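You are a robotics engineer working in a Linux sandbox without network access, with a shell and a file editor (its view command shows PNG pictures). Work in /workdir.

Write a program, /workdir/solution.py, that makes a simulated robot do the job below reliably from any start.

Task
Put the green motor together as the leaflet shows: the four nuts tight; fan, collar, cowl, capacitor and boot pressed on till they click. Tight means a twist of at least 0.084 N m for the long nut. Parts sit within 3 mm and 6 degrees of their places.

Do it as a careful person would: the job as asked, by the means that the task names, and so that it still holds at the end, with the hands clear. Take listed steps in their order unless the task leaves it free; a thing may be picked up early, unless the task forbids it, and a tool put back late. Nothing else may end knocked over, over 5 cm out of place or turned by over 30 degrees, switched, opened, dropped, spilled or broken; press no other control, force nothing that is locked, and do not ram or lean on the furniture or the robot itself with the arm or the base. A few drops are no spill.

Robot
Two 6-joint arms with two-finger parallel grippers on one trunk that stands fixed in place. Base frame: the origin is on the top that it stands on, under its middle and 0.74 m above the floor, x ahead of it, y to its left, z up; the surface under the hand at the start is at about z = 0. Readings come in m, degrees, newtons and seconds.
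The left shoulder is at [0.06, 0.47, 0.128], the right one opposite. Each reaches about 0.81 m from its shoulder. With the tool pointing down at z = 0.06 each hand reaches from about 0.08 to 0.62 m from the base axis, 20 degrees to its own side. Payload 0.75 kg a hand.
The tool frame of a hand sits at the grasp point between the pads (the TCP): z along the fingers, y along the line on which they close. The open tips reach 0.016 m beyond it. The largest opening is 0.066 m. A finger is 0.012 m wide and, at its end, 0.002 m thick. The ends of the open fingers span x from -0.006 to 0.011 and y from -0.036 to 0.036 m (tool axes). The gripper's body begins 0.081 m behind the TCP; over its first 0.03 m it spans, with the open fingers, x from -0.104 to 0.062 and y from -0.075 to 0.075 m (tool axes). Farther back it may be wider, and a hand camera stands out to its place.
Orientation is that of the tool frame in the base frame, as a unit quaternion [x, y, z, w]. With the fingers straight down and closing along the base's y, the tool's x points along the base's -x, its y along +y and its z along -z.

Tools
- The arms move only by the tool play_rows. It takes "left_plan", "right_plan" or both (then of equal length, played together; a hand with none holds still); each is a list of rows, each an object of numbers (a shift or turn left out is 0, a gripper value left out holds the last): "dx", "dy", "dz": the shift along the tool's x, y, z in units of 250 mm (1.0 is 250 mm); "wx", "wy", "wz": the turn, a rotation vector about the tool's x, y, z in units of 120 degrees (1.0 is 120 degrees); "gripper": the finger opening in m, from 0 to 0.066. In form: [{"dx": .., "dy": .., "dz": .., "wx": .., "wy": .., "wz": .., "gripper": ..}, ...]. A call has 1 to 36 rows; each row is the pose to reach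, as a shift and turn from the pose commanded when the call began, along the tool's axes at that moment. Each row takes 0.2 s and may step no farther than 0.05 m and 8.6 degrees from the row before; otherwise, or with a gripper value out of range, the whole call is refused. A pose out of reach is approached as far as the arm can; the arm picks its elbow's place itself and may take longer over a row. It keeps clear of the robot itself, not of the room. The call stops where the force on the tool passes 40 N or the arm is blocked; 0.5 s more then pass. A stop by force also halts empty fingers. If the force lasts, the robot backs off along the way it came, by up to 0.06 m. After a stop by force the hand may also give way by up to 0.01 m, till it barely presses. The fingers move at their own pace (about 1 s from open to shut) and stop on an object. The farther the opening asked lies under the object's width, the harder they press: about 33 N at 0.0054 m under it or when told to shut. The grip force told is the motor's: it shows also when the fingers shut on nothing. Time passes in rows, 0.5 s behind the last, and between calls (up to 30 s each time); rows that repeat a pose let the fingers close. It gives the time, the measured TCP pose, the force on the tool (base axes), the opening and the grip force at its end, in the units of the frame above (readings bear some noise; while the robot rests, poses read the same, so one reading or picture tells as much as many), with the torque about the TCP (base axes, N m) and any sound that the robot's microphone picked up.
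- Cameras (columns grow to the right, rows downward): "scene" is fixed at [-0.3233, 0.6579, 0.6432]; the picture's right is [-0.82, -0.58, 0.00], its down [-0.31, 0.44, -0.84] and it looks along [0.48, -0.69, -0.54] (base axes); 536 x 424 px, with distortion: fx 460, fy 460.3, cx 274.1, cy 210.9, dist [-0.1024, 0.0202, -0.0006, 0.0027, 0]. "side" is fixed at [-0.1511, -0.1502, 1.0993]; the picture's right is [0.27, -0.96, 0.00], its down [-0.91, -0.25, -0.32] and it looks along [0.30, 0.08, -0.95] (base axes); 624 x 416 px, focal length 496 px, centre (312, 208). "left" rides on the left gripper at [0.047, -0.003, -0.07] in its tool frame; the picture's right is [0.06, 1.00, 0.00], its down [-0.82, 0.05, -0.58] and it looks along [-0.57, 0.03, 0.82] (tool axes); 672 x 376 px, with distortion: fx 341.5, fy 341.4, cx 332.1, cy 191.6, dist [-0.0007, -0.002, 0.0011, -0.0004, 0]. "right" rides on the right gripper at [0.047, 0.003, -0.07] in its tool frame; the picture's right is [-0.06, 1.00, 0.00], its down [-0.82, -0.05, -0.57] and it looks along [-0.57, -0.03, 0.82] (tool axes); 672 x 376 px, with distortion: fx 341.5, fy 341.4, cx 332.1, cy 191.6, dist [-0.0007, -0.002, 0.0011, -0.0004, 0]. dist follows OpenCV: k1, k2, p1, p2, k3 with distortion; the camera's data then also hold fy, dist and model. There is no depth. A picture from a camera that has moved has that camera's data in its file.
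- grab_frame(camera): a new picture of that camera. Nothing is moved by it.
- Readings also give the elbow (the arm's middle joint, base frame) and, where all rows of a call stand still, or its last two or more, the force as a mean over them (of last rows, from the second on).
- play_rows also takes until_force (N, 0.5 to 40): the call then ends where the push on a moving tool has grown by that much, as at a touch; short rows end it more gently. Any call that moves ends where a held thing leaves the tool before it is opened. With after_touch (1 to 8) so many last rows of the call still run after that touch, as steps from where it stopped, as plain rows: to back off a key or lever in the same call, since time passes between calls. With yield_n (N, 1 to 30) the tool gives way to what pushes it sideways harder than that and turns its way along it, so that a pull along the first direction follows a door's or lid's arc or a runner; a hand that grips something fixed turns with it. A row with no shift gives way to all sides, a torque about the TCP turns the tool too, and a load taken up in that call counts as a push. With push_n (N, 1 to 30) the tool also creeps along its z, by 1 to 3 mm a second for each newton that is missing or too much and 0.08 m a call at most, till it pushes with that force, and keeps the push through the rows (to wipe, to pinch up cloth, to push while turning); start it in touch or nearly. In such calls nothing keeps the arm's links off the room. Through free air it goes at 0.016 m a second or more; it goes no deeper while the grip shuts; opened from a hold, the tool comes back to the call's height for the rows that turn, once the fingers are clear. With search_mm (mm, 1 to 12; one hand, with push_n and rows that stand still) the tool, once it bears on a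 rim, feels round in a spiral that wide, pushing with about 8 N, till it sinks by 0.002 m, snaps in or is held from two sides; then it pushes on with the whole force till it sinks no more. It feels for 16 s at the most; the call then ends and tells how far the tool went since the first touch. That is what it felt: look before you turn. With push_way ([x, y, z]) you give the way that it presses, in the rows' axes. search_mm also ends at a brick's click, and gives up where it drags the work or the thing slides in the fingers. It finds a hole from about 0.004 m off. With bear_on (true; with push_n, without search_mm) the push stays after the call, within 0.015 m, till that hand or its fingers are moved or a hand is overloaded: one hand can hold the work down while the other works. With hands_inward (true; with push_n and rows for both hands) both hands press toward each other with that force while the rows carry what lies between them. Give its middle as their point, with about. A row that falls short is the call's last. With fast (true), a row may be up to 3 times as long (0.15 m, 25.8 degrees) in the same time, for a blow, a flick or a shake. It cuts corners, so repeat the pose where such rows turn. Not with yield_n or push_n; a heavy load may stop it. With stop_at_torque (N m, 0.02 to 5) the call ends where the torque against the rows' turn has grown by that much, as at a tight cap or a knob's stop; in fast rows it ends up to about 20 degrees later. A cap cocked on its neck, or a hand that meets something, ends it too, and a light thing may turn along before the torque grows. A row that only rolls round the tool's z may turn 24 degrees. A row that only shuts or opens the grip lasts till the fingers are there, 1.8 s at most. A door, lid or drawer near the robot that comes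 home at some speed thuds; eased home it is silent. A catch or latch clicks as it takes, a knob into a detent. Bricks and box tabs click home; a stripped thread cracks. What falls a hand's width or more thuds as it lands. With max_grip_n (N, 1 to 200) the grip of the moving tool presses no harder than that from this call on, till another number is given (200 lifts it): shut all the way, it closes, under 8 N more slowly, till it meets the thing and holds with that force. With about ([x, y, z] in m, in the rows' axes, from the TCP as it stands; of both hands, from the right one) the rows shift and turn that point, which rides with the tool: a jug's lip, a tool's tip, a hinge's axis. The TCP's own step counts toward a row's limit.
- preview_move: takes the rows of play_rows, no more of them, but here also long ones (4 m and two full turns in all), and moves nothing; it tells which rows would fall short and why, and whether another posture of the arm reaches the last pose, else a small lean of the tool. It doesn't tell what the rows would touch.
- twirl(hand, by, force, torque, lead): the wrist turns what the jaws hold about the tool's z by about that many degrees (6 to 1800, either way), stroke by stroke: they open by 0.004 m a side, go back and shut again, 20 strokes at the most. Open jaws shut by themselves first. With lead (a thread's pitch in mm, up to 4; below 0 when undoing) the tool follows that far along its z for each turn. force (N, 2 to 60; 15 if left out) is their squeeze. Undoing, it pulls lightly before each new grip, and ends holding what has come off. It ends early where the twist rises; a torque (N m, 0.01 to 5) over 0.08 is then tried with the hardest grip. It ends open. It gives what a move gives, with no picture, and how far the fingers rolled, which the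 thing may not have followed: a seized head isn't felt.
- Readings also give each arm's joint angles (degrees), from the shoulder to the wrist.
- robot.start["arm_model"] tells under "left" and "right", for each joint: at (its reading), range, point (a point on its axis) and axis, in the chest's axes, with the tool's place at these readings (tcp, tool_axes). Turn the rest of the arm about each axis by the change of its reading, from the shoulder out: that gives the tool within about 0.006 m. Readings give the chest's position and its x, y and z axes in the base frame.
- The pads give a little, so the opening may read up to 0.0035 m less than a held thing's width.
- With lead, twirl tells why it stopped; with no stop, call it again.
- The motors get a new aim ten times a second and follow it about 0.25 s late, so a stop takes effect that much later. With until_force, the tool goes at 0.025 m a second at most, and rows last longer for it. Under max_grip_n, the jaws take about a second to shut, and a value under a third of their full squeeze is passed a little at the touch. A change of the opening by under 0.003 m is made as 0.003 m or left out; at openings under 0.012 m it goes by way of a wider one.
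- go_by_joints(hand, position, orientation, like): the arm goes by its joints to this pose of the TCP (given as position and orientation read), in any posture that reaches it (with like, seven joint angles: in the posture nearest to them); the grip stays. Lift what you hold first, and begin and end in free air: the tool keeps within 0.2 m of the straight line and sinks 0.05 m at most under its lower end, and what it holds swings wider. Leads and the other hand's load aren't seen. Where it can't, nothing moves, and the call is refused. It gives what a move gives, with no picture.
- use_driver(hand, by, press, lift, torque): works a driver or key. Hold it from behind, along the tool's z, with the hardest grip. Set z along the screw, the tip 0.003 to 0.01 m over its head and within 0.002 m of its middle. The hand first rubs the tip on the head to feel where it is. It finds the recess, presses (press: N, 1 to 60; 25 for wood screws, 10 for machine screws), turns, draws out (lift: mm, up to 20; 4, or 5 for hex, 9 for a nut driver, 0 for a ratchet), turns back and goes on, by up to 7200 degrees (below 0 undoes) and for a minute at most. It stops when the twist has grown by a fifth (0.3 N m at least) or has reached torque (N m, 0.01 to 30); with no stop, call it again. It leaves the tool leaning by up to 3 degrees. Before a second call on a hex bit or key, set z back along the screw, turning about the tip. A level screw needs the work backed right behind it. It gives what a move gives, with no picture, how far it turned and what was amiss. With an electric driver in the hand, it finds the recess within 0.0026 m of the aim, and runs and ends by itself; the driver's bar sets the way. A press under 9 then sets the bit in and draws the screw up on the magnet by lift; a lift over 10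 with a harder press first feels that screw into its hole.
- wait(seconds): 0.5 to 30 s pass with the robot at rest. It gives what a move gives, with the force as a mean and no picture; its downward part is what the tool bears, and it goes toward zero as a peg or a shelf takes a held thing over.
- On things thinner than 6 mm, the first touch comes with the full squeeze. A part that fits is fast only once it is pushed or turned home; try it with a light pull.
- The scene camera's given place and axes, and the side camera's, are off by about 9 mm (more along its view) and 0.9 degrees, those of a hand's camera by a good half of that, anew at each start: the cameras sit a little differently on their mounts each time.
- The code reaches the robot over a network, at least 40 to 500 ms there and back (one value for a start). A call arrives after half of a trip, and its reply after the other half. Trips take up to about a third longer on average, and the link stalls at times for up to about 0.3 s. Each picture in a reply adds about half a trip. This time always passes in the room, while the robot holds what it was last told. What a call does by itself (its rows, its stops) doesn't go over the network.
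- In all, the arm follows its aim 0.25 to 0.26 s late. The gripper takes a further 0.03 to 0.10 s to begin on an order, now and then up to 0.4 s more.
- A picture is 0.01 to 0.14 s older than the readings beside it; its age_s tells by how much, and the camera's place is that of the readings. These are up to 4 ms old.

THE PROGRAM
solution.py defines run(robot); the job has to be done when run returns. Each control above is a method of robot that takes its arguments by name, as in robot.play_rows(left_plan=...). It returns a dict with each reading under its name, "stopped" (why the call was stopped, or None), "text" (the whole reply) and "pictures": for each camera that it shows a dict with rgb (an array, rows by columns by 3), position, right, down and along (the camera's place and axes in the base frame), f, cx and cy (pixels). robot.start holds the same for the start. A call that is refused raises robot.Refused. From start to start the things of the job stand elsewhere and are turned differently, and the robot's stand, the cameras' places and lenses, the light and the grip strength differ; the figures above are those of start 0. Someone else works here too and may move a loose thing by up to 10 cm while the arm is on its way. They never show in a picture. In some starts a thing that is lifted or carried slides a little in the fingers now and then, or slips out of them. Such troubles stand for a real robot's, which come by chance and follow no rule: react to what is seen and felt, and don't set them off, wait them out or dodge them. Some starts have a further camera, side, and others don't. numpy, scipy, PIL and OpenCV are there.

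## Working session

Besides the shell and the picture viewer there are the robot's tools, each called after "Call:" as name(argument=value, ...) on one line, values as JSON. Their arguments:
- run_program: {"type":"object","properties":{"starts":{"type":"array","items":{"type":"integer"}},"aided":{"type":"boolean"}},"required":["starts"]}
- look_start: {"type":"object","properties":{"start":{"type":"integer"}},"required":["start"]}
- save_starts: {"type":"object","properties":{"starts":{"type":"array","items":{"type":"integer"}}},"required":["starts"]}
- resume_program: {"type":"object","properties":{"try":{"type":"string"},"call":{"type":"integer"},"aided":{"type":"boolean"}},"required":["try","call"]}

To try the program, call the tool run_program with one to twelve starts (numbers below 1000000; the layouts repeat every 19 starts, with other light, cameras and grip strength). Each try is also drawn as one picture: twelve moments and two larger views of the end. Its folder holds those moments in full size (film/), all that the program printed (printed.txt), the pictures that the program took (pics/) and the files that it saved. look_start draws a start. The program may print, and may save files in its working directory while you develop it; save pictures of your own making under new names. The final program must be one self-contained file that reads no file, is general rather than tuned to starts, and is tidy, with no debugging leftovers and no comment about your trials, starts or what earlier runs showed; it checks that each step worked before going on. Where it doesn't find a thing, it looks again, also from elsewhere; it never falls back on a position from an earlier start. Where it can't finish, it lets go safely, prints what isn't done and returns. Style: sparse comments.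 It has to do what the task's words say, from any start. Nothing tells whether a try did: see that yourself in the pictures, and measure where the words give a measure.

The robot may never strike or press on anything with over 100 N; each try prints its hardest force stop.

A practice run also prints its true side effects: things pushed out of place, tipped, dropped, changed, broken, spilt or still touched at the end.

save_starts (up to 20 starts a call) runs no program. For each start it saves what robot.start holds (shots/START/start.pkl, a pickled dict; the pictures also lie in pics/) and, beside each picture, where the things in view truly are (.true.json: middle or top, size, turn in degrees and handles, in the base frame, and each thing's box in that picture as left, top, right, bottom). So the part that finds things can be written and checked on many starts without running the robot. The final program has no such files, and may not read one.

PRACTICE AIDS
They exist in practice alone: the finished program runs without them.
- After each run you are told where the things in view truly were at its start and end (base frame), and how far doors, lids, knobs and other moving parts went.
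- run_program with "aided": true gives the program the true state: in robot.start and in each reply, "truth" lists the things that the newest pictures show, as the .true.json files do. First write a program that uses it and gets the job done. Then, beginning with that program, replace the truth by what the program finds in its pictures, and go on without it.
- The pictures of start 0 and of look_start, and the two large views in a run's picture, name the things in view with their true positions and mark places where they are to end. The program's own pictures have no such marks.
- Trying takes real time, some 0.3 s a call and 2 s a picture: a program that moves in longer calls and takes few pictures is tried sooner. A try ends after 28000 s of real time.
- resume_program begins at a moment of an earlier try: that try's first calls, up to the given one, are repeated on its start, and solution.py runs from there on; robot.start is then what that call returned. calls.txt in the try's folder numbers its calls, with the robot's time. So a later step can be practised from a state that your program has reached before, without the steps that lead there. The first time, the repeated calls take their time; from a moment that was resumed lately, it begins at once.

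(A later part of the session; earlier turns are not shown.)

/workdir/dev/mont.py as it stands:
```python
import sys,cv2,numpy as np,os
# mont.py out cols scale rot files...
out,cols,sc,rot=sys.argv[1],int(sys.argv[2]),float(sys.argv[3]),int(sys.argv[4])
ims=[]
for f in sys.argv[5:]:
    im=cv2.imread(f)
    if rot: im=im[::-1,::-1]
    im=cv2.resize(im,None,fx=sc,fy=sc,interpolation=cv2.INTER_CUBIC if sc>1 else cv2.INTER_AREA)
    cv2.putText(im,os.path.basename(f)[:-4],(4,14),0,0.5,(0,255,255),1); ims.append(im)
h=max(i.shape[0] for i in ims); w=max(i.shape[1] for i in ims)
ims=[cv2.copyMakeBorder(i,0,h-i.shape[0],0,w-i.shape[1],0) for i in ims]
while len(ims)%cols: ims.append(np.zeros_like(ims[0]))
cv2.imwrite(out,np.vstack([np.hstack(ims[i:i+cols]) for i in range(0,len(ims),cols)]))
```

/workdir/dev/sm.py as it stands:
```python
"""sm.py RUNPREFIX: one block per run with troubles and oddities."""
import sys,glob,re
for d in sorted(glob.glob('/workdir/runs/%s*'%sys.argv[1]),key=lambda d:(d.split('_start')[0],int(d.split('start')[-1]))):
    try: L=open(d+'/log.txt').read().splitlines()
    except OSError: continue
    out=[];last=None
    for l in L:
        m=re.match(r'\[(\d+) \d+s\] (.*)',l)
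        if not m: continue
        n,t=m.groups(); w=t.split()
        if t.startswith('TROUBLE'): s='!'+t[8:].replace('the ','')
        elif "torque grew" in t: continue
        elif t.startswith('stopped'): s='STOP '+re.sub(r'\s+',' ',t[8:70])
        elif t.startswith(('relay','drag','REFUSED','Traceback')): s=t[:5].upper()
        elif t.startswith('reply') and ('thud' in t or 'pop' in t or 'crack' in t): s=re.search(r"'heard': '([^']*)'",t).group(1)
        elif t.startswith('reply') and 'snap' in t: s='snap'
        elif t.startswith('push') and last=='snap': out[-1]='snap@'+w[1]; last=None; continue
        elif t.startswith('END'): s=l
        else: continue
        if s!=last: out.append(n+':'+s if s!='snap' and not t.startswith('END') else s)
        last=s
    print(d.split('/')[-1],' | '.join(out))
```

```bash
cd /workdir; cat src/f_arm.py; cat dev/data.py; cat dev/harvest.py
```

```text
# ---------------------------------------------------------------- moving

PLAY = np.array([0.29, 0.18, 0.5, 0.2, 0.22, 0.27])
PLAY_UNDER_LOAD = np.array([0, 0.06, 0, 0, 0, 0])
SAG = np.array([0, 0.12, 0.12, 0.4, 0.4, 0])
GIVE = np.array([0.2, 0.2, 0.2, 0.4, 0.4, 0])
SCATTER = 0.1
OPEN = 66.0
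LEAST_ELBOW = 27.0


class Arm(Linkage):
    """Drives an arm to true poses, allowing for the sag and the friction of its joints."""

    def __init__(self, robot, side, estimate):
        super().__init__(side, robot.start, estimate)
        self.robot = robot
        self.command = None
        self.way = np.ones(6)
        self.bias = {-1: np.zeros(6), 1: np.zeros(6)}
        self.held = self.seen = self.gauge = None
        self.reply, self.clicks, self.slipped, self.failures = robot.start, 0, False, []

    @property
    def grip(self):
        """The pose of the held part in the tool's frame."""
        return self.mount @ self.seen

    @property
    def burden(self):
        return self.held and (self.held.kind, self.grip)

    def take(self, reply):
        self.reply = self.listen(reply)
        self.read(reply)
        return reply

    def listen(self, reply):
        sounds = str(reply.get("heard"))
        self.clicks += sounds.count("snap") + sounds.count("click") - sounds.count("pop")
        return reply

    def lag(self, q, way):
        moments = self.chain.moments(q, self.load)
        return (SAG * moments - way * (PLAY + PLAY_UNDER_LOAD * np.abs(moments))
                + (1 + way) / 2 * self.bias[1] + (1 - way) / 2 * self.bias[-1])

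    def reach(self, tool):
        """The joints for a pose, or None if they would be out of range."""
        q = self.chain.joints(tool)
        return q if (np.abs(q - LIMITS.mean(1)) < np.ptp(LIMITS, axis=1) / 2 - 6).all() and q[2] > LEAST_ELBOW else None

    def sync(self):
        """Gives the arm a known command near where it stands."""
        q = self.q - self.lag(self.q, np.zeros(6))
        q[2] = max(q[2], 16)
        tool = self.chain.tool(q)
        try:
            self.take(self.robot.go_by_joints(hand=self.side, position=(tool[:3, 3] / 1000).tolist(),
                                              orientation=Rotation.from_matrix(tool[:3, :3]).as_quat().tolist()))
            self.command = q
        except self.robot.Refused:
            self.command = self.q - self.lag(self.q, np.zeros(6))

    def rows(self, commands, grip=None):
        start, rows = self.chain.tool(self.command), []
        for q, width in zip(commands, np.broadcast_to(np.array(grip, object), len(commands))):
            step = step_between(start, self.chain.tool(q)) / np.repeat([250, 120], 3)
            rows.append(dict(zip(("dx", "dy", "dz", "wx", "wy", "wz"), map(float, step))))
            if width is not None:
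                rows[-1]["gripper"] = float(np.clip(width, 0, OPEN)) / 1000
        return rows

    def send(self, commands, grip=None, **options):
        """Plays joint commands; tells whether the arm went through all of them."""
        for first in range(0, len(commands), 36):
            batch = commands[first:first + 36]
            reply = self.take(self.robot.play_rows(**{self.side + "_plan": self.rows(batch, grip)}, **options))
            self.command = batch[-1].copy()
            stopped = reply["stopped"] or any("out of reach" in key for key in reply)
            if stopped:
                note("stopped", self.side, reply["stopped"], [reply[k] for k in reply if "out of reach" in k])  # dev
                self.command = self.q.copy()
            barely = self.held and (self.held.kind.base is SEAL or self.gauge < 6)
            if self.held and self.width < self.gauge - 5 or barely and "left the tool" in str(stopped):
                self.slipped = True
                raise Trouble("the %s has slipped out of the fingers" % self.held.kind.name)
            if stopped:
                return False
        return True

    def follow(self, path, grip=None, free=True, relax=False):
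        """Goes through true joint angles. In free air it relaxes idle joints and learns how far the others trail."""
        here, commands, moved = self.q.copy(), [], np.zeros(6, bool)
        command = here - self.lag(here, np.zeros(6)) if free or relax else self.command
        for joints in path:
            goal = joints - self.deviation(joints - self.errors[:6])
            going = np.abs(goal - here) > 0.04
            self.way = np.where(going, np.sign(goal - here), self.way)
            command = np.where(going, goal - self.lag(goal, self.way), command)
            command[2] = max(command[2], 14)
            here, moved = np.where(going, goal, here), moved | going
            commands.append(command)
        if not self.send(commands, grip):
            self.sync()
            raise Trouble("the %s hand was stopped on its way" % self.side)
        if free:
            error = np.clip(self.q - here, -0.6, 0.6) * moved
            for way in (-1, 1):
                self.bias[way] += error * np.where(self.way == way, 0.35, 0.1)

    def line(self, goal, step=8.0, start=None):
        """Joints along a straight line to a pose."""
        start = self.tool if start is None else start
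        move = step_between(start, goal)
        count = int(max(norm(move[:3]) / step, norm(move[3:]) / 5)) + 1
        return [self.chain.joints(nudged(start, move * k / count)) for k in range(1, count + 1)]

    def glide(self, goal, step=8.0, start=None, free=True):
        self.follow(self.line(goal, step, start), free=free)

    def point_slopes(self, point):
        """Shift of a point that rides with the tool, and the tool's turn, for one degree of each joint."""
        slopes = self.chain.jacobian(self.joints)
        slopes[:3] += np.radians(np.cross(slopes[3:].T, self.tool[:3, :3] @ point)).T
        return slopes

    def settle(self, goal, point, within, gap=0.0, tries=8):
        """Corrects till a point that rides with the tool lies at its goal, or where a plunge of gap leads there.

        Each joint that moves stops a little at random, so as few are used as will do.
        within holds the tolerances across, upward, in lean and in turn.
        """
        for attempt in range(tries + 1):
            slopes, tool = self.point_slopes(point), self.tool
            miss = np.r_[carry(goal, point) - carry(tool, point), turn_of(goal[:3, :3] @ tool[:3, :3].T)]
            weigh = np.eye(6)
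            if gap:
                weigh[[0, 1, 3, 4], 2] = -slopes[[0, 1, 3, 4], 1] / slopes[2, 1]
                miss += gap * slopes[:, 1] / slopes[2, 1]
            note("settle", attempt, weigh @ miss)  # dev
            weigh /= np.repeat(within, (2, 1, 2, 1))[:, None]
            slopes, miss = weigh @ slopes, weigh @ miss
            if attempt == tries or max(norm(miss[:2]), abs(miss[2]), norm(miss[3:5]), abs(miss[5])) < 1:
                return
            options = []
            for use in map(np.array, list(itertools.product((0, 1), repeat=6))[1:]):
                change = np.linalg.solve((slopes * use).T @ (slopes * use) + 0.05 * np.eye(6), use * (slopes.T @ miss))
                options.append((((SCATTER * slopes * use) ** 2).sum() + ((slopes @ change - miss) ** 2).sum(), tuple(change)))
            self.follow([self.joints + min(options)[1]])

    def plunge(self, point, depth):
        """Lowers a point by the shoulder alone, which keeps its aim."""
        change = np.eye(6)[1] * depth / -self.point_slopes(point)[2, 1]
        shares = np.linspace(0, 1, int(abs(depth) / 2) + 2)
        self.follow([self.joints + change * share for share in shares], free=False, relax=True)

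    def wiggle(self, radius):
        """Circles the hand by its wrist while the rest of the arm keeps pressing."""
        middle = self.command.copy()
        swing = [np.r_[0, 0, 0, around(radius, angle)[:2], 0] for angle in range(0, 420, 30)]
        self.send([middle + step for step in swing] + [middle])

    def push(self, point, force):
        """Presses straight down at a point, each joint wound up by its share of the force."""
        twists = -force * np.degrees(self.point_slopes(point)[2]) / 1000
        command = self.q - self.lag(self.q, np.clip(twists, -1, 1)) + GIVE * twists
        return self.send(list(np.linspace(self.command, command, 5)[1:]) + [command] * 2)

    def rolls(self, angle, pace=23.9):
        """Commands that turn the hand clockwise by that angle."""
        goal = self.command + np.eye(6)[5] * self.chain.sign * angle
        return list(np.linspace(self.command, goal, int(abs(angle) / pace) + 2)[1:])

    def clears_body(self, tool):
        """Asks the robot whether a low pose near the arm's own base or the mast is allowed."""
        place, shoulder = tool[:3, 3] * [1, 1, 0], self.chain.shoulder * [1, 1, 0]
        by_mast = norm(place) < 170 or place[0] < 40 and place[1] * shoulder[1] < 0
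        if tool[2, 3] > 120 or not by_mast and norm(place - shoulder) > 280:
            return True
        inward = unit(-place if by_mast else shoulder - place)
        path = [self.chain.joints(shifted(tool, by)) for by in (170 * UP, 7 * (inward - UP))]
        rows = self.rows([q - self.deviation(q) for q in path])
        return "fall short" not in self.robot.preview_move(**{self.side + "_plan": rows})["text"]

    def open_to(self, width, squeeze=200):
        self.send([self.command], grip=width, max_grip_n=squeeze)

    def pinch(self, width):
        """Closes on a soft thing just so far that it is this wide, with the fingertips free of the bench."""
        aim = width - 0.4
        for left in range(7, -1, -1):
            self.open_to(aim)
            note("pinch", aim, self.width, self.reply[self.side + "_finger_force"])  # dev
            rubs = self.width > width - 0.25 and self.reply[self.side + "_finger_force"] > 2.1
            if abs(self.width - width) < 0.25 and not rubs or not left:
                break
            aim += 0.7 * (width - self.width) * (not rubs)
            self.open_to(width + 5)
            if rubs:
                self.plunge((PAD, 0, TIP), -1.0)

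    def picture(self):
        view = View(self.listen(self.robot.grab_frame(camera=self.side))["pictures"][self.side])
        view.arm, view.q = self, self.q
        self.aim(view)
        return view

    def aim(self, view):
        view.camera = self.camera
        view.screens = [(fingers(round(self.width)), inverse(self.mount))]
        if self.held:
            view.screens.append((self.held.kind.solids, self.seen))

    def paced(self, path, speed=28.0):
        """Picks rows along a fine path so that the arm starts and stops gently."""
        tools = [self.chain.tool(q) for q in path]
        steps = [step_between(a, b) for a, b in zip(tools, tools[1:])]
        gone = np.r_[0, np.cumsum([max(norm(s[:3]) / speed, norm(s[3:]) / 6.5, 1e-6) for s in steps])]
        count = int(gone[-1]) + 3
        rate = np.minimum(np.minimum(np.arange(1, count + 1), np.arange(count, 0, -1)) / 3, 1)
        marks = np.cumsum(rate) / rate.sum() * gone[-1]
        return list(np.array([np.interp(marks, gone, column) for column in np.array(path).T]).T)


class Room:
    """What the hands must keep clear of, as points with a margin each."""
    FIXED = np.vstack([cloud(MAST, 10), cloud(PEDESTALS, 14)])

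    def __init__(self, world, skip=()):
        things = [t for t in world.present() if t not in skip]
        groups = [(self.FIXED, 4.0)] + [(carry(t.pose, t.kind.cloud), 15.0 if t.kind is LEAFLET else 0.0) for t in things]
        self.points = np.vstack([points for points, _ in groups]).astype(np.float32)
        self.margins = np.concatenate([np.full(len(points), margin) for points, margin in groups])

    def clearance(self, tool, width, load=None, most=30.0):
        """The least gap round the hand; load is the kind and the in-hand pose of what it carries."""
        local = (self.points - np.float32(tool[:3, 3])) @ np.float32(tool[:3, :3])
        x, y, z = local.T
        near = (np.abs(x + 20) < 135) & (np.abs(y) < 125) & (np.abs(z + 50) < 220)
        local, margins, gap = local[near], self.margins[near], most
        x, y, z = local.T
        for block in fingers(round(width)) + BODY:
            low, high = block.corners.min(0) - gap - 15, block.corners.max(0) + gap + 15
            close = (x > low[0]) & (x < high[0]) & (y > low[1]) & (y < high[1]) & (z > low[2]) & (z < high[2])
            if close.any():
                gap = min(gap, (block.distance(local[close]) - margins[close]).min())
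        gap = min(gap, 3 * carry(tool, np.vstack([block.corners for block in BODY]))[:, 2].min())
        if load and len(local):
            kind, grip = load
            own = carry(inverse(grip), local)
            outside = np.maximum(norm(own[:, :2], axis=1) - kind.radius, np.abs(own[:, 2] - kind.height / 2) - kind.height / 2)
            gap = min(gap, (outside - margins).min())
        return gap

    def route(self, arm, goal, width):
        """Stretches of joint angles that lead to a pose without touching anything, or None."""
        load, ends = arm.burden, [arm.tool, goal]
        slack = [self.clearance(tool, width, load) for tool in ends]

        def bottom(tool):
            return carry(tool, carry(arm.grip, arm.held.kind.cloud) if load else [(0, 0, TIP)])[:, 2].min()

        floor = min(20.0, *(bottom(end) - 4 for end in ends))
        bend = max(LIMITS[4, 1] - 4, arm.joints[4] + 1)

        def safe(path, margin):
            if np.abs(np.diff(path, axis=0)).max(initial=0) > 45:
                return False
            for i in np.argsort(np.arange(len(path)) * 0.618 % 1):
                tool = arm.chain.tool(path[i])
                need = min(margin, *(gap - 1.5 + margin / 120 * norm((tool - end)[:3, 3]) for gap, end in zip(slack, ends)))
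                if path[i][2] < 13 or path[i][4] > bend:
                    return False
                if bottom(tool) < floor or self.clearance(tool, width, load, margin + 1) < need:
                    return False
            return True

        def through(*tools):
            return [arm.chain.joints(tools[0])] + [q for a, b in zip(tools, tools[1:]) for q in arm.line(b, 10, a)]

        @lru_cache(None)
        def leg(end, level, aside, margin):
            """The way between an end and a raised pose, nearer to the shoulder or farther ahead, if it is free."""
            start, (inward, ahead) = ends[end], aside
            home, rise = (arm.chain.shoulder - start[:3, 3]) * [1, 1, 0], max(level - start[2, 3], 0)
            if norm(home) - inward < 120 * bool(inward):
                return None
            top = shifted(start, inward * unit(home) + (ahead, 0, rise))
            while arm.chain.joints(top)[2] < LEAST_ELBOW - 2:
                top = shifted(top, 5 * unit(home))
            top = arm.chain.tool(np.minimum(arm.chain.joints(top), (180, 180, 180, 180, LIMITS[4, 1] - 8, 180)))
            paths = (through(start, shifted(start, first * UP), top) for first in (0, 20, 35, 55) if first <= rise)
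            return next((path for path in paths if safe(path, margin)), None)

        def lowered(across):
            """The way out and across for a load, which is raised no sooner than it has to be."""
            tools = [arm.chain.tool(q) for q in across]
            drops = [tools[0][2, 3] - ends[0][2, 3]]
            for tool in tools:
                tries = np.arange(drops[-1], 0, -10)
                drops.append(next((by for by in tries if safe([arm.chain.joints(shifted(tool, -by * UP))], 22)), 0))
            low, by = [tools[-1]], 0
            for tool, most in zip(tools[-2::-1], drops[-2::-1]):
                by = min(most, by + 2 * norm((tool - low[0])[:2, 3]))
                low.insert(0, shifted(tool, -by * UP))
            return through(ends[0], low[0]), through(*low)

        levels = min(end[2, 3] for end in ends) + np.array([0, 30, 60, 90, 120, 150, 190, 230, 270])
        asides = ((0, 0), (70, 0), (140, 0), (210, 0), (0, 100))
        options = itertools.product(levels[levels < 380], asides, asides, (18, 10, 5))
        for level, a, b, margin in sorted(options, key=lambda o: o[0] + 0.6 * sum(o[1] + o[2]) - 40 * o[3]):
            out, back = leg(0, level, a, margin), leg(1, level, b, margin)
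            if out and back:
                across = list(np.linspace(out[-1], back[-1], int(np.abs(back[-1] - out[-1]).max() / 1.5) + 2))
                if safe(across, margin):
                    note("route", level, a, b, margin, slack)  # dev
                    if load and safe(sum(low := lowered(across), []), margin):
                        out, across = low
                    return [path for path in (out, across, back[::-1]) if np.abs(path[-1] - path[0]).max() > 0.3]
        return None
import sys,glob,os,pickle,numpy as np,cv2
sys.path.insert(0,'/workdir/dev'); import replay
g=replay.program({}, '/tmp/rp%d'%os.getpid()); g['DEV']['draw']=False; g['DEV']['robot']=None
globals().update({k:v for k,v in g.items() if not k.startswith('__')})
TN={'cleaned rotor':'rotor','white grease slinger':'slinger','sealed motor bearing':'bearing','green end shield':'end shield','black dust seal':'dust seal','brass spacer':'spacer','long nut':'nut','yellow cooling fan':'fan','red fan collar':'collar','black fan cowl':'cowl','white motor capacitor':'capacitor','blue capacitor boot':'boot'}
KN={k.name:k for k in LOOSE}
def load(path):
    if not os.path.exists(path): path='/workdir/data/%s.pkl'%path
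    b,v,side,truth=Loader(open(path,'rb')).load()
    v.arm=b.arms[side=='right']; v.arm.aim(v); v.fits,v.doubts={}, {}; v.q=v.arm.q; v.number=int(path[-8:-4])
    v.clutter=b.world.shapes(v,b.world.present())
    for t in b.world.things:
        for k,x in Thing(t.kind,t.pose).__dict__.items(): t.__dict__.setdefault(k,x)
    for k,x in World().__dict__.items(): b.world.__dict__.setdefault(k,x)
    return b,v,[dict(t,name=TN[t['name']],at=1000*np.array(t['centre'])) for t in truth or [] if t['name'] in TN]
def shown(v,t):
    c=carry(inverse(v.camera),t['at']); p=v.project(c)
    return c[2]>30 and v.inside(p,5) and not screened(v.screens,c[None])[0]
def crop(v,at,size,out=200):
    c=carry(inverse(v.camera),at); p=v.project(c); r=size*v.focal[0]/norm(c)
    s=out/2/r; M=np.array([[-s,0,out/2+s*p[0]],[0,-s,out/2+s*p[1]]])
    return cv2.warpAffine(np.ascontiguousarray(v.rgb[...,::-1]),M,(out,out),flags=cv2.INTER_CUBIC),M
def sheet(ims,cols,f='/workdir/v/a.png'):
    while len(ims)%cols: ims.append(np.zeros_like(ims[0]))
    cv2.imwrite(f,np.vstack([np.hstack(ims[i:i+cols]) for i in range(0,len(ims),cols)]))
def label(im,s,y=12): cv2.putText(im,s,(2,y),0,0.4,(0,255,255),1,cv2.LINE_AA); return im
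"""harvest.py RUN...: replays a run with its own program and saves the state after each studied picture to /workdir/data/RUN/NNN.pkl"""
import sys,os,pickle,io
sys.path.insert(0,'/workdir/dev'); import replay
class Lazy(replay.Played):
    def __init__(s,run):
        s.it=replay.stream(run); s.start=next(s.it)
    def __getattr__(s,name):
        def call(**kw):
            r=next(s.it,None)
            if r is None: raise KeyboardInterrupt
            n,k,d=r
            if n!=name: print('diverged',name,n); raise KeyboardInterrupt
            if isinstance(d,tuple): raise s.Refused(*d)
            return d
        return call
for run in sys.argv[1:]:
    out='/workdir/data/'+run; os.makedirs(out,exist_ok=True)
    g={'__name__':'solution'}; exec(compile(open(f'/workdir/runs/{run}/solution.py').read(),'prog','exec'),g)
    g['DEV'].update(dir=out,draw=False); g['OPTS']['limit']=1e9; g['checkpoint']=lambda b,n: g['note']('=====',n)
    R=g['Recorder']; init=R.__init__
    class Null:
        tell=lambda s:0; write=lambda s,b:0; flush=lambda s:0
    def quiet(s,r): s.r,s.Refused,s.start,s.n,s.f=r,r.Refused,r.start,0,Null()
    R.__init__=quiet
    def dump(bench,view):
        if view.number!=g['DEV']['calls']: return
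        kept={k:bench.__dict__.pop(k) for k in ('seek','base','lens') if k in bench.__dict__}
        with open('%s/%04d.pkl'%(out,view.number),'wb') as f: g['Saver'](f).dump((bench,view,view.arm.side,g['DEV']['truth']))
        bench.__dict__.update(kept)
    g['note_view']=dump
    g['run'](Lazy(run)); print(run,len(os.listdir(out)),g['DEV']['calls'],flush=True)
```

```bash
cd /workdir; export OMP_NUM_THREADS=1 OPENBLAS_NUM_THREADS=1; sed -i "s/for k in ('seek','base','lens') if/for k in ('seek','base','lens','upending') if/" dev/harvest.py; (timeout 560 python dev/harvest.py 023_start41 023_start38 023_start42 > /tmp/h1.txt 2>&1 &) ; timeout 560 python dev/harvest.py 023_start39 023_start40 023_start43 > /tmp/h2.txt 2>&1; cat /tmp/h1.txt /tmp/h2.txt; ls data; du -sh data; df -h /workdir | tail -1
```

```text
diverged preview_move play_rows
023_start41 65 267
diverged preview_move play_rows
023_start39 109 722
020_start13
020_start17
020_start24
020_start25
021_start13
021_start15
021_start16
021_start17
021_start18
021_start19
021_start20
021_start21
021_start22
021_start23
023_start38
023_start39
023_start40
023_start41
hits0.pkl
hits2.pkl
index.pkl
1.8G	data
/dev/vda        252G   13G   69G  16% /
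```

```bash
cd /workdir; cat /tmp/t4.py; grep -n "index" dev/*.py | head
```

```text
import sys,time; sys.path.insert(0,'/workdir/dev')
from data import *
idx=pickle.load(open('data/index.pkl','rb'))
import collections
R=collections.defaultdict(list)
for name in sys.argv[1:]:
  for want in (0,90,180):
    L=[(dist,f,at) for f,z,held,lack,parts in idx for n,at,tilt,foot,dist in parts if n==name and abs(tilt-want)<5 and at[2]<40 and KN[name].size*341/dist>18]
    for dist,f,at in L[::max(1,len(L)//45)]:
        b,v,tr=load(f); w=b.world; K=KN[name]; t=w.of(K)[0]
        if t.state!='loose' or norm(t.middle-at)>10 or t.kind.on_side!=(want==90): continue
        k0=t.kind; t.sure=10.0; w.either_way(v,t); R[name,want].append((round(k0.size*341/dist),round(t.sure-10,2)))
    print(name,want,sorted(R[name,want]))
dev/ba2.py:18:obs=np.vstack([obs,[(names.index(n),gi[k],671-u,375-v) for n,k,u,v in M]])
dev/drops.py:9:            at=re.search(r'at \[(.*)\]',x).group(1).split(); cur=dict(c=c,name=x[5:x.index(' row')],at=[round(float(a)) for a in at],ev=[],fell='')
dev/drops.py:11:            fl=eval(x[x.index('['):]); fl.sort(key=lambda f:(f[2]<5,(f[0][0]-cur['at'][0])**2+(f[0][1]-cur['at'][1])**2)); cur['fell']=fl[:1]
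dev/e6.py:1:"""index of fallen (not upright on the bench) true parts per harvested view"""
dev/e6.py:14:pickle.dump(out,open('/workdir/data/index.pkl','wb'))
dev/ed.py:6:    s=open(f).read(); i=s.index(a); j=len(s) if b is None else s.index(b,i+1); open(f,'w').write(s[:i]+new+s[j:])
```

```bash
cd /workdir; ls data/023_start41 | tr '\n' ' '; echo; ls data/023_start38 | wc -l; ls data/023_start40 | wc -l; pgrep -af harvest; cat dev/e6.py; grep -n "cowl" runs/023_start41/log.txt | cut -c1-260 | head -40
```

```text
0008.pkl 0010.pkl 0012.pkl 0014.pkl 0019.pkl 0021.pkl 0023.pkl 0025.pkl 0028.pkl 0030.pkl 0032.pkl 0034.pkl 0036.pkl 0039.pkl 0042.pkl 0047.pkl 0050.pkl 0052.pkl 0054.pkl 0056.pkl 0059.pkl 0061.pkl 0066.pkl 0069.pkl 0071.pkl 0073.pkl 0076.pkl 0078.pkl 0080.pkl 0082.pkl 0084.pkl 0087.pkl 0090.pkl 0092.pkl 0094.pkl 0097.pkl 0099.pkl 0104.pkl 0108.pkl 0125.pkl 0128.pkl 0130.pkl 0133.pkl 0136.pkl 0199.pkl 0204.pkl 0219.pkl 0221.pkl 0223.pkl 0226.pkl 0228.pkl 0233.pkl 0235.pkl 0237.pkl 0239.pkl 0242.pkl 0244.pkl 0249.pkl 0251.pkl 0253.pkl 0255.pkl 0258.pkl 0260.pkl 0265.pkl log.txt 
28
39
"""index of fallen (not upright on the bench) true parts per harvested view"""
from data import *
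out=[]
for f in sorted(glob.glob('/workdir/data/02*/*.pkl')):
    b,v,truth=load(f)
    lack=[k.name for k in LOOSE if b.lacking(k)]
    items=[]
    for t in truth:
        k=KN[t['name']]
        held=v.arm.held and v.arm.held.kind.name==t['name'] and norm(t['at']-v.arm.tool[:3,3])<100
        if t['at'][2]>0 and shown(v,t) and not held:
            items.append((t['name'],t['at'],t['tilt'],t['foot_top_z'][0],norm(t['at']-v.camera[:3,3])))
    out.append((f,v.camera[2,3],bool(v.arm.held),lack,items))
pickle.dump(out,open('/workdir/data/index.pkl','wb'))
import collections
c=collections.Counter((n,'inv' if tilt>150 else 'lie' if tilt>20 else 'high') for f,z,h,l,items in out for n,at,tilt,foot,d in items if (tilt>20 or 0.004<foot<0.1 and n!='rotor') and d<400)
print(len(out),sorted(c.items()))
35:[26 52s] found cowl Kind [ 284.7  -291.41    0.  ] 0.05 0.8 1.0
40:[26 52s] view 21 left block 0.90/0.3/0.9 | cowl 0.84/0.3/1.0 | fan 0.87/0.8/1.0 | acitor 0.89/0.7/1.0 | cup 0.80/0.5/0.0 | boot 0.96/0.9/1.0 | t seal 0.79/1.0/1.0
43:[26 52s] view 25 left cowl 0.81/1.0/1.0 | fan 0.82/0.7/1.0 | boot 0.93/1.0/1.0
60:[32 95s]   thing cowl loose  [ 289.21 -289.22   -0.03] yaw 0.8 lean 0.0 [0.83 0.86 0.1 ]
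126:[67 160s] ===== cowl cpu 60 real 436
128:[69 167s] view 69 right cowl 0.64/1.0/1.0 | boot 0.90/1.0/1.0 | spacer 0.39/0.7/1.0 X0
131:[71 171s] view 71 right cowl 0.61/1.0/1.0 | acitor 0.92/0.5/0.0
132:[71 171s] dismissed cowl [ 290.55 -289.33   34.2 ]
136:[73 177s] dismissed cowl [ 290.77 -289.25   34.2 ]
137:[73 177s] TROUBLE inverting the cowl was not where it had been 
138:[74 177s] FELL cowl [([292, -288, 34], -96.0, 0)]
139:[74 177s] ===== fell cowl cpu 76 real 514
140:[74 177s] seek ['cowl'] right [ 217.14 -338.23  260.  ] 1797.25
142:[76 199s] either way cowl Kind [216. 126.] [0.61 0.31] 0.22
144:[76 199s] view 76 right cowl 0.61/1.0/1.0 X0 | fan 0.83/0.8/0.6 | acitor 0.60/0.6/1.0 X0 | boot 0.84/0.9/1.0 | t seal 0.82/1.0/0.7
145:[76 199s] seek ['cowl'] right [ 266.93 -296.45  260.  ] 1150.71
147:[78 233s] either way cowl Kind [233. 126.] [0.58 0.41] 0.22
149:[78 233s] view 78 right cowl 0.57/1.0/1.0 X0 | acitor 0.85/0.4/0.0 X0
150:[78 233s] seek ['cowl'] right [ 217.14 -338.23  260.  ] 758.04
152:[80 264s] either way cowl Kind [203. 116.] [0.54 0.42] 0.22
154:[80 264s] view 80 right ousing 0.72/0.4/0.0 | cowl 0.54/0.9/1.0 X0 | fan 0.77/1.0/0.7 s11 | acitor 0.71/1.0/1.0 | boot 0.71/1.0/1.0 | cup 0.73/1.0/0.0 | t seal 0.72/1.0/0.5
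155:[80 264s] seek ['cowl'] right [ 177.68 -302.07  260.  ] 485.74
157:[82 293s] either way cowl Kind [176. 111.] [0.59 0.37] 0.22
159:[82 293s] view 82 right ousing 0.82/0.4/0.5 | cowl 0.59/0.8/1.0 X0 | acitor 0.80/1.0/1.0 | cup 0.81/1.0/0.0 | boot 0.97/1.0/1.0 | t seal 0.83/1.0/0.8
160:[82 293s] seek ['cowl'] right [ 363.71 -328.42  260.  ] 397.05
162:[84 319s] either way cowl Kind [123.  65.] [0.46 0.37] 0.22
164:[84 319s] view 84 right cowl 0.47/0.5/0.9 X0 | acitor 0.73/0.5/1.0
165:[84 319s] TROUBLE the cowl was not found 
166:[84 319s] RESULT cowl False
167:[85 319s] ENDED cowl [([292, -288, 34], -96.0, 0)]
```

```bash
cd /workdir; python dev/mont.py v/a.png 2 0.6 0 runs/023_start41/o/069.jpg runs/023_start41/o/071.jpg runs/023_start41/o/078.jpg runs/023_start41/o/025.jpg
```

```text
(no output)
```

View /workdir/v/a.png

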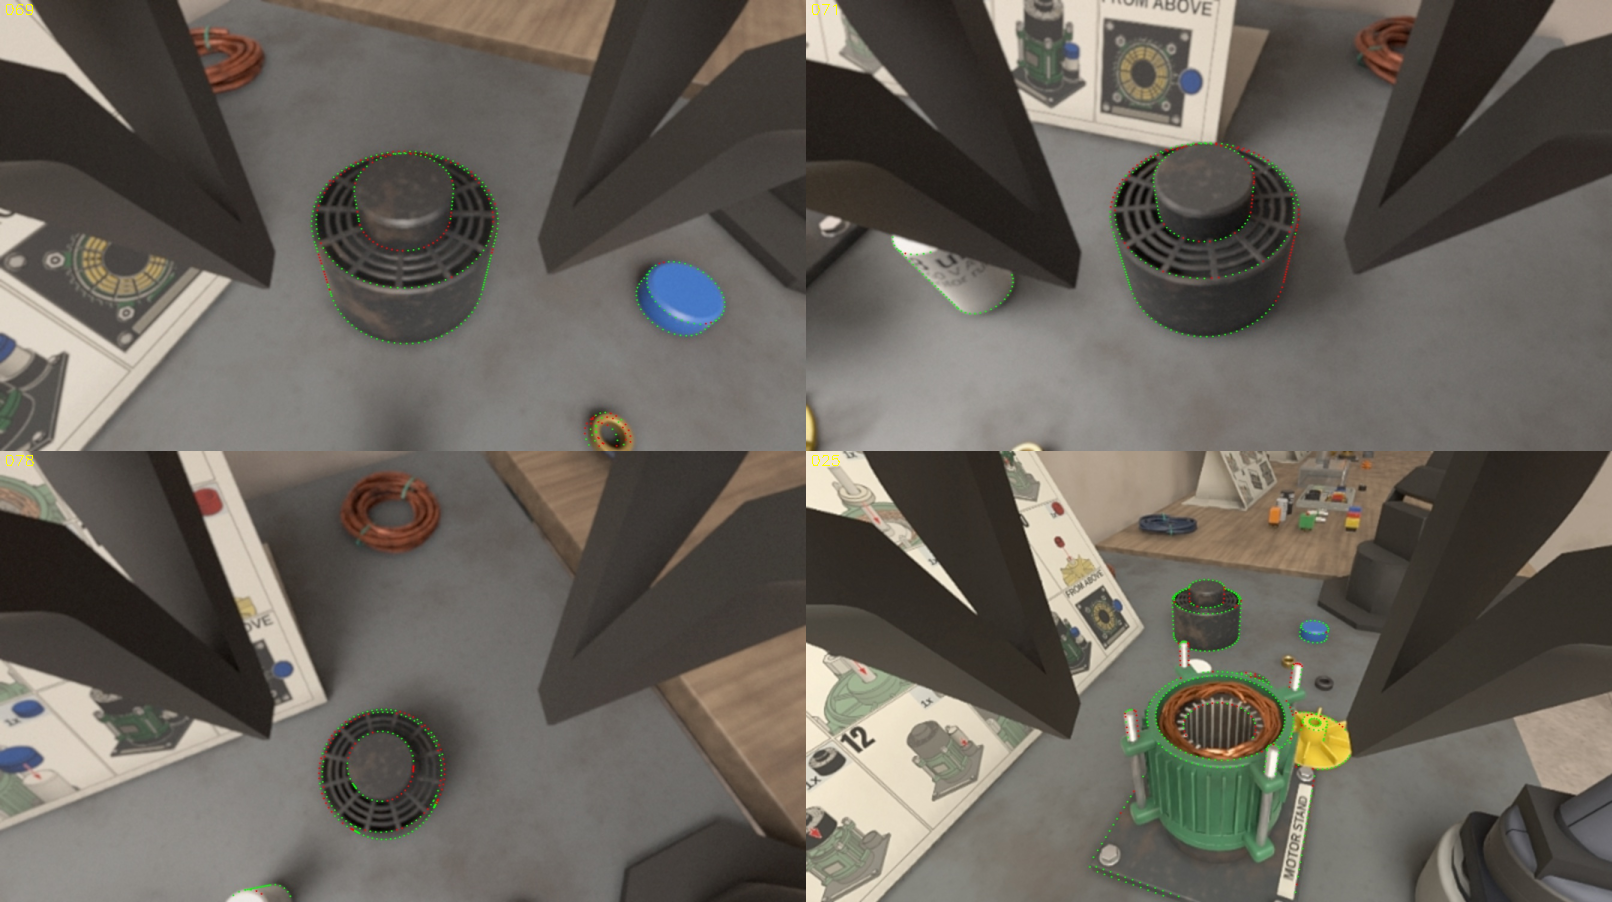

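```bash
cd /workdir; export OMP_NUM_THREADS=1 OPENBLAS_NUM_THREADS=1; (nohup python dev/harvest.py 023_start38 023_start40 > /tmp/h1.txt 2>&1 &); grep -n "cowl" runs/023_start38/log.txt | cut -c1-200 | sed -n '4,75p' | grep -v "feel\|either"
```

```text
58:[34 101s] view 34 right cowl 0.77/1.0/1.0 s9 | acitor 0.87/1.0/1.0
72:[40 123s]   thing cowl loose  [ 233.7  -319.06   -0.02] yaw 1.1 lean 0.0 [0.62 0.59 0.1 ]
90:[40 123s] ===== cowl cpu 48 real 362
92:[45 131s] view 45 right cowl 0.62/0.7/0.9 | fan 0.63/0.6/0.4 s8 | boot 0.85/0.4/0.0 | collar 0.74/1.0/0.2
93:[47 133s] view 47 right cowl 0.59/0.7/0.9 | fan 0.61/0.5/0.6
95:[49 136s] view 49 right cowl 0.62/0.7/1.0 | fan 0.69/0.4/0.7
97:[50 138s] closed cowl 42.8 32.9 [41.4  -0.56 56.24]
114:[65 158s] view 65 right cowl 0.66/0.8/0.0 X0
115:[66 158s] LAID cowl [([229, -309, 44], -130.0, 90)]
116:[66 158s] ===== laid cowl cpu 52 real 468
118:[71 170s] view 71 right cowl 0.83/0.6/0.4
119:[73 173s] view 73 right cowl 0.82/0.5/0.7
121:[75 175s] view 75 right cowl 0.87/0.4/0.0 X46
123:[76 177s] closed cowl 2.2 33.0 [ -9.35 -43.2   61.63]
133:[90 197s] view 90 right cowl 0.80/0.5/1.0 | ousing 0.85/0.2/0.0 | acitor 0.96/0.3/1.0 | fan 0.64/0.6/0.6 | block 0.81/0.7/0.8 | shield 0.55/0.8/0.7 X0 | boot 0.91/1.0/0.9 s8 | collar 0.66/1.0/0.3
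134:[91 197s] FELL cowl [([284, -311, 34], 70.0, 180)]
135:[91 197s] ===== fell cowl cpu 56 real 574
136:[91 197s] seek ['cowl'] right [ 245.79 -383.46  215.  ] 2802.53
139:[93 204s] view 93 right ousing 0.75/0.3/0.0 | cowl 0.75/1.0/1.0 | fan 0.76/0.5/0.8 s17 | acitor 0.84/1.0/1.0 | collar 0.75/1.0/0.6
140:[94 204s] stand up cowl Inverted right 1.8 44.03 [  17.16   17.33  109.76   11.48   95.62 -166.74]
143:[96 210s] view 96 right cowl 0.04/0.6/0.5 X0 | acitor 0.29/0.4/0.6 X0 | fan 0.30/0.8/0.0 X0
144:[96 210s] TROUBLE the cowl was not where it had been 
145:[96 210s] seek ['cowl'] right [ 217.04 -338.33  215.  ] 2576.59
148:[98 220s] found cowl Inverted [ 278.2  -250.81    0.  ] 0.08 0.83 1.0
149:[98 220s] view 98 right cowl 0.02/1.0/0.4 | fan 0.78/0.8/0.5
152:[100 235s] view 100 right cowl 0.84/1.0/1.0 | acitor 0.85/0.4/1.0
155:[102 240s] view 102 right cowl 0.88/1.0/1.0 | acitor 0.94/0.3/1.0
156:[104 240s] stand up cowl Inverted right 1.95 35.06 [ 60.63  17.17 106.05 -11.53  90.12 -16.86]
159:[106 246s] view 106 right cowl 0.91/0.6/1.0 | boot 0.91/0.5/1.0
161:[108 249s] view 108 right cowl 0.85/0.7/1.0 | boot 0.96/0.3/1.0
164:[110 252s] view 110 right cowl 0.68/0.6/1.0 s10
166:[111 254s] closed cowl 2.5 33.2 [-33.29 -43.66  60.81]
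175:[133 276s] view 133 right cowl 0.84/0.5/0.0 s8 | acitor 0.80/0.3/0.9 | cup 0.81/0.8/0.0 | collar 0.67/1.0/0.1 X0
176:[138 276s] stand up cowl Lying right 3.85 34.95 [ 83.6  -10.82 148.38 -45.38  53.57 -56.94]
179:[140 286s] view 140 right cowl 0.66/0.6/0.0 X0 | acitor 0.96/0.3/0.0 | boot 0.90/0.6/1.0
180:[140 286s] TROUBLE the cowl was not where it had been 
181:[140 286s] seek ['cowl'] right [ 140.3  -355.42  215.  ] 2702.03
184:[142 294s] view 142 right ousing 0.87/0.2/0.0 | cowl 0.82/1.0/1.0 | acitor 0.91/1.0/1.0 | boot 0.87/0.8/1.0 | cup 0.82/0.8/0.0
185:[143 294s] stand up cowl Lying right 3.34 43.93 [ 89.26  -6.96 149.33 -53.44  58.94 135.03]
188:[145 300s] view 145 right cowl 0.24/1.0/0.9 X0
189:[145 300s] TROUBLE the cowl was not where it had been 
190:[145 300s] seek ['cowl'] right [ 140.3  -355.42  215.  ] 2700.62
```

```bash
cd /workdir; python dev/mont.py v/a.png 3 0.45 0 runs/023_start38/o/{065,071,075,093,096,098,106,140,145}.jpg
```

```text
(no output)
```

View /workdir/v/a.png

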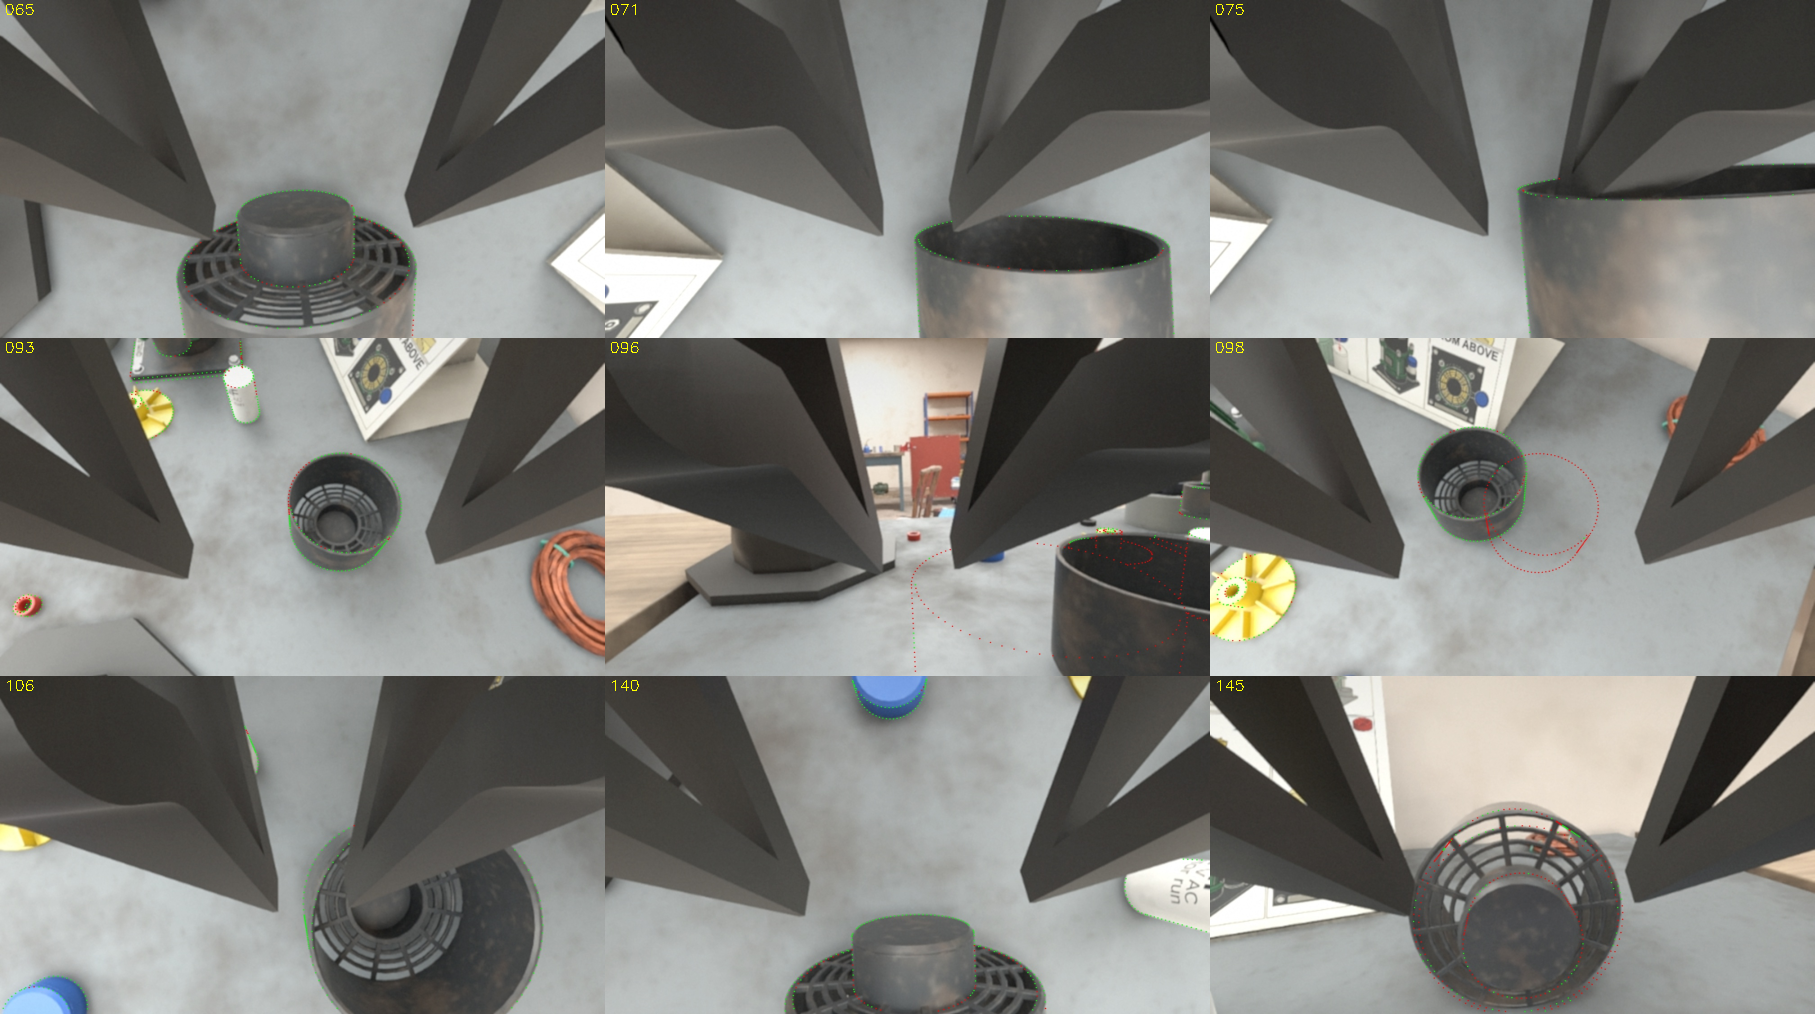

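```bash
cd /workdir; python dev/sm.py 022 | cut -c1-420; python dev/drops.py 021 | grep -i "cowl\|boot" | cut -c1-220 | head -30
```

```text
022_start26 198:RELAY | snap@25 | snap@14 | snap@29 | snap@29 | snap@29 | [1586 1844s] END cpu 173 real 5063
022_start27 450:RELAY | snap@29 | 702:STOP right stopped in row 4 (right hand): the force on the tool pas | snap@25 | snap@20 | snap@33 | snap@29 | [973 1575s] END cpu 126 real 4338
022_start28 snap@14 | snap@14 | 639:!cowl was not where it had been  | snap@29 | snap@29 | snap@20 | [806 1220s] END cpu 137 real 3669
022_start29 191:DRAG  | 433:RELAY | 832:STOP right stopped in row 4 (right hand): the held thing left the t | 832:!spacer has slipped out of fingers  | snap@20 | snap@29 | 1065:STOP right stopped in row 6 (right hand): the held thing left the t | 1065:!cowl has slipped out of fingers  | snap@25 | 1130:!fingers missed capacitor  | 1130:!capacitor was not found  | [1131 1404s] END cpu 180 real 4038
022_start30 229:!no free way for right hand  | 518:STOP right stopped in row 20 (right hand): the force on the tool pa | 519:!right hand was stopped on its way  | snap@25 | snap@14 | snap@25 | snap@25 | snap@14 | [813 1464s] END cpu 159 real 4149
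022_start31 snap@25 | snap@14 | 705:STOP right stopped in row 5 (right hand): the held thing left the t | 705:!cowl has slipped out of fingers  | 723:STOP right stopped in row 4 (right hand): the held thing left the t | 723:!cowl has slipped out of fingers  | snap@25 | snap@33 | snap@29 | [883 1528s] END cpu 160 real 4286
022_start32 241:!nut was not where it had been  | 389:RELAY | snap@25 | snap@29 | snap@25 | snap@20 | snap@20 | [857 1571s] END cpu 209 real 4488
022_start33 356:RELAY | 451:!nut was not where it had been  | 469:thud | 469:STOP left stopped in row 16 (left hand): the held thing left the to | 469:!nut has slipped out of fingers  | snap@20 | snap@25 | snap@20 | snap@20 | snap@25 | [930 1528s] END cpu 175 real 4282
022_start34 329:!no free way for right hand  | 537:RELAY | snap@25 | snap@14 | 1503:thud | 1503:STOP right stopped in row 11 (right hand): the held thing left the  | 1503:!cowl has slipped out of fingers  | 1539:!cowl was not found  | [1574 1889s] END cpu 203 real 4909
022_start35 550:RELAY | snap@14 | snap@14 | snap@25 | snap@25 | snap@25 | [991 1262s] END cpu 144 real 3744
022_start36 509:!spacer was not where it had been  | snap@29 | snap@25 | snap@25 | snap@25 | snap@25 | [784 1357s] END cpu 137 real 3795
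022_start37 28:!rotor was not where it had been  | 520:STOP right stopped in row 3 (right hand): the held thing left the t | 520:!dust seal has slipped out of fingers  | snap@25 | snap@14 | snap@29 | snap@25 | snap@20 | [820 1340s] END cpu 149 real 3938
294 boot [27, -210, 58] [([8, -238, 8], -100.0, 0)] OK s
495 cowl [239, -146, 207] [([388, -330, 34], -115.0, 180)] FAIL ssssss T:the cowl was not found
297 boot [227, -375, 45] [([225, -394, 8], -93.0, 0)] FAIL s T: not where it had been ssssss T:the boot was not found
914 cowl [332, -332, 216] [] FAIL ssssss T:the cowl was not found
316 boot [107, -203, 85] [] OK s
587 cowl [193, -324, 60] [] OK 
350 boot [102, -160, 89] [] OK s
555 cowl [197, -82, 200] [] OK s
352 boot [73, -322, 65] [([78, -325, 8], -110.0, 0)] OK 
367 boot [133, -118, 117] [([109, -162, 10], -58.0, 0)] FAIL ssssss T:the boot was not found
321 boot [112, -141, 137] [([58, -343, 8], -59.0, 0)] OK ssssss
561 cowl [210, -125, 202] [([200, -203, 34], -42.0, 0)] OK s
289 boot [208, -314, 131] [([183, -325, 8], -95.0, 0)] OK s
    530 TROUBLE the cowl was not where it had been 
    542 TROUBLE the cowl was not where it had been 
    554 TROUBLE the cowl was not found 
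554 RESULT cowl not even taken
269 boot [193, -121, 132] [] OK ss
    298 TROUBLE outer the boot has slipped out of the fingers 
502 cowl [230, -248, 178] [] OK s
360 boot [56, -249, 68] [] OK 
589 cowl [223, -152, 200] [] FAIL ssssss T:the cowl was not found
```

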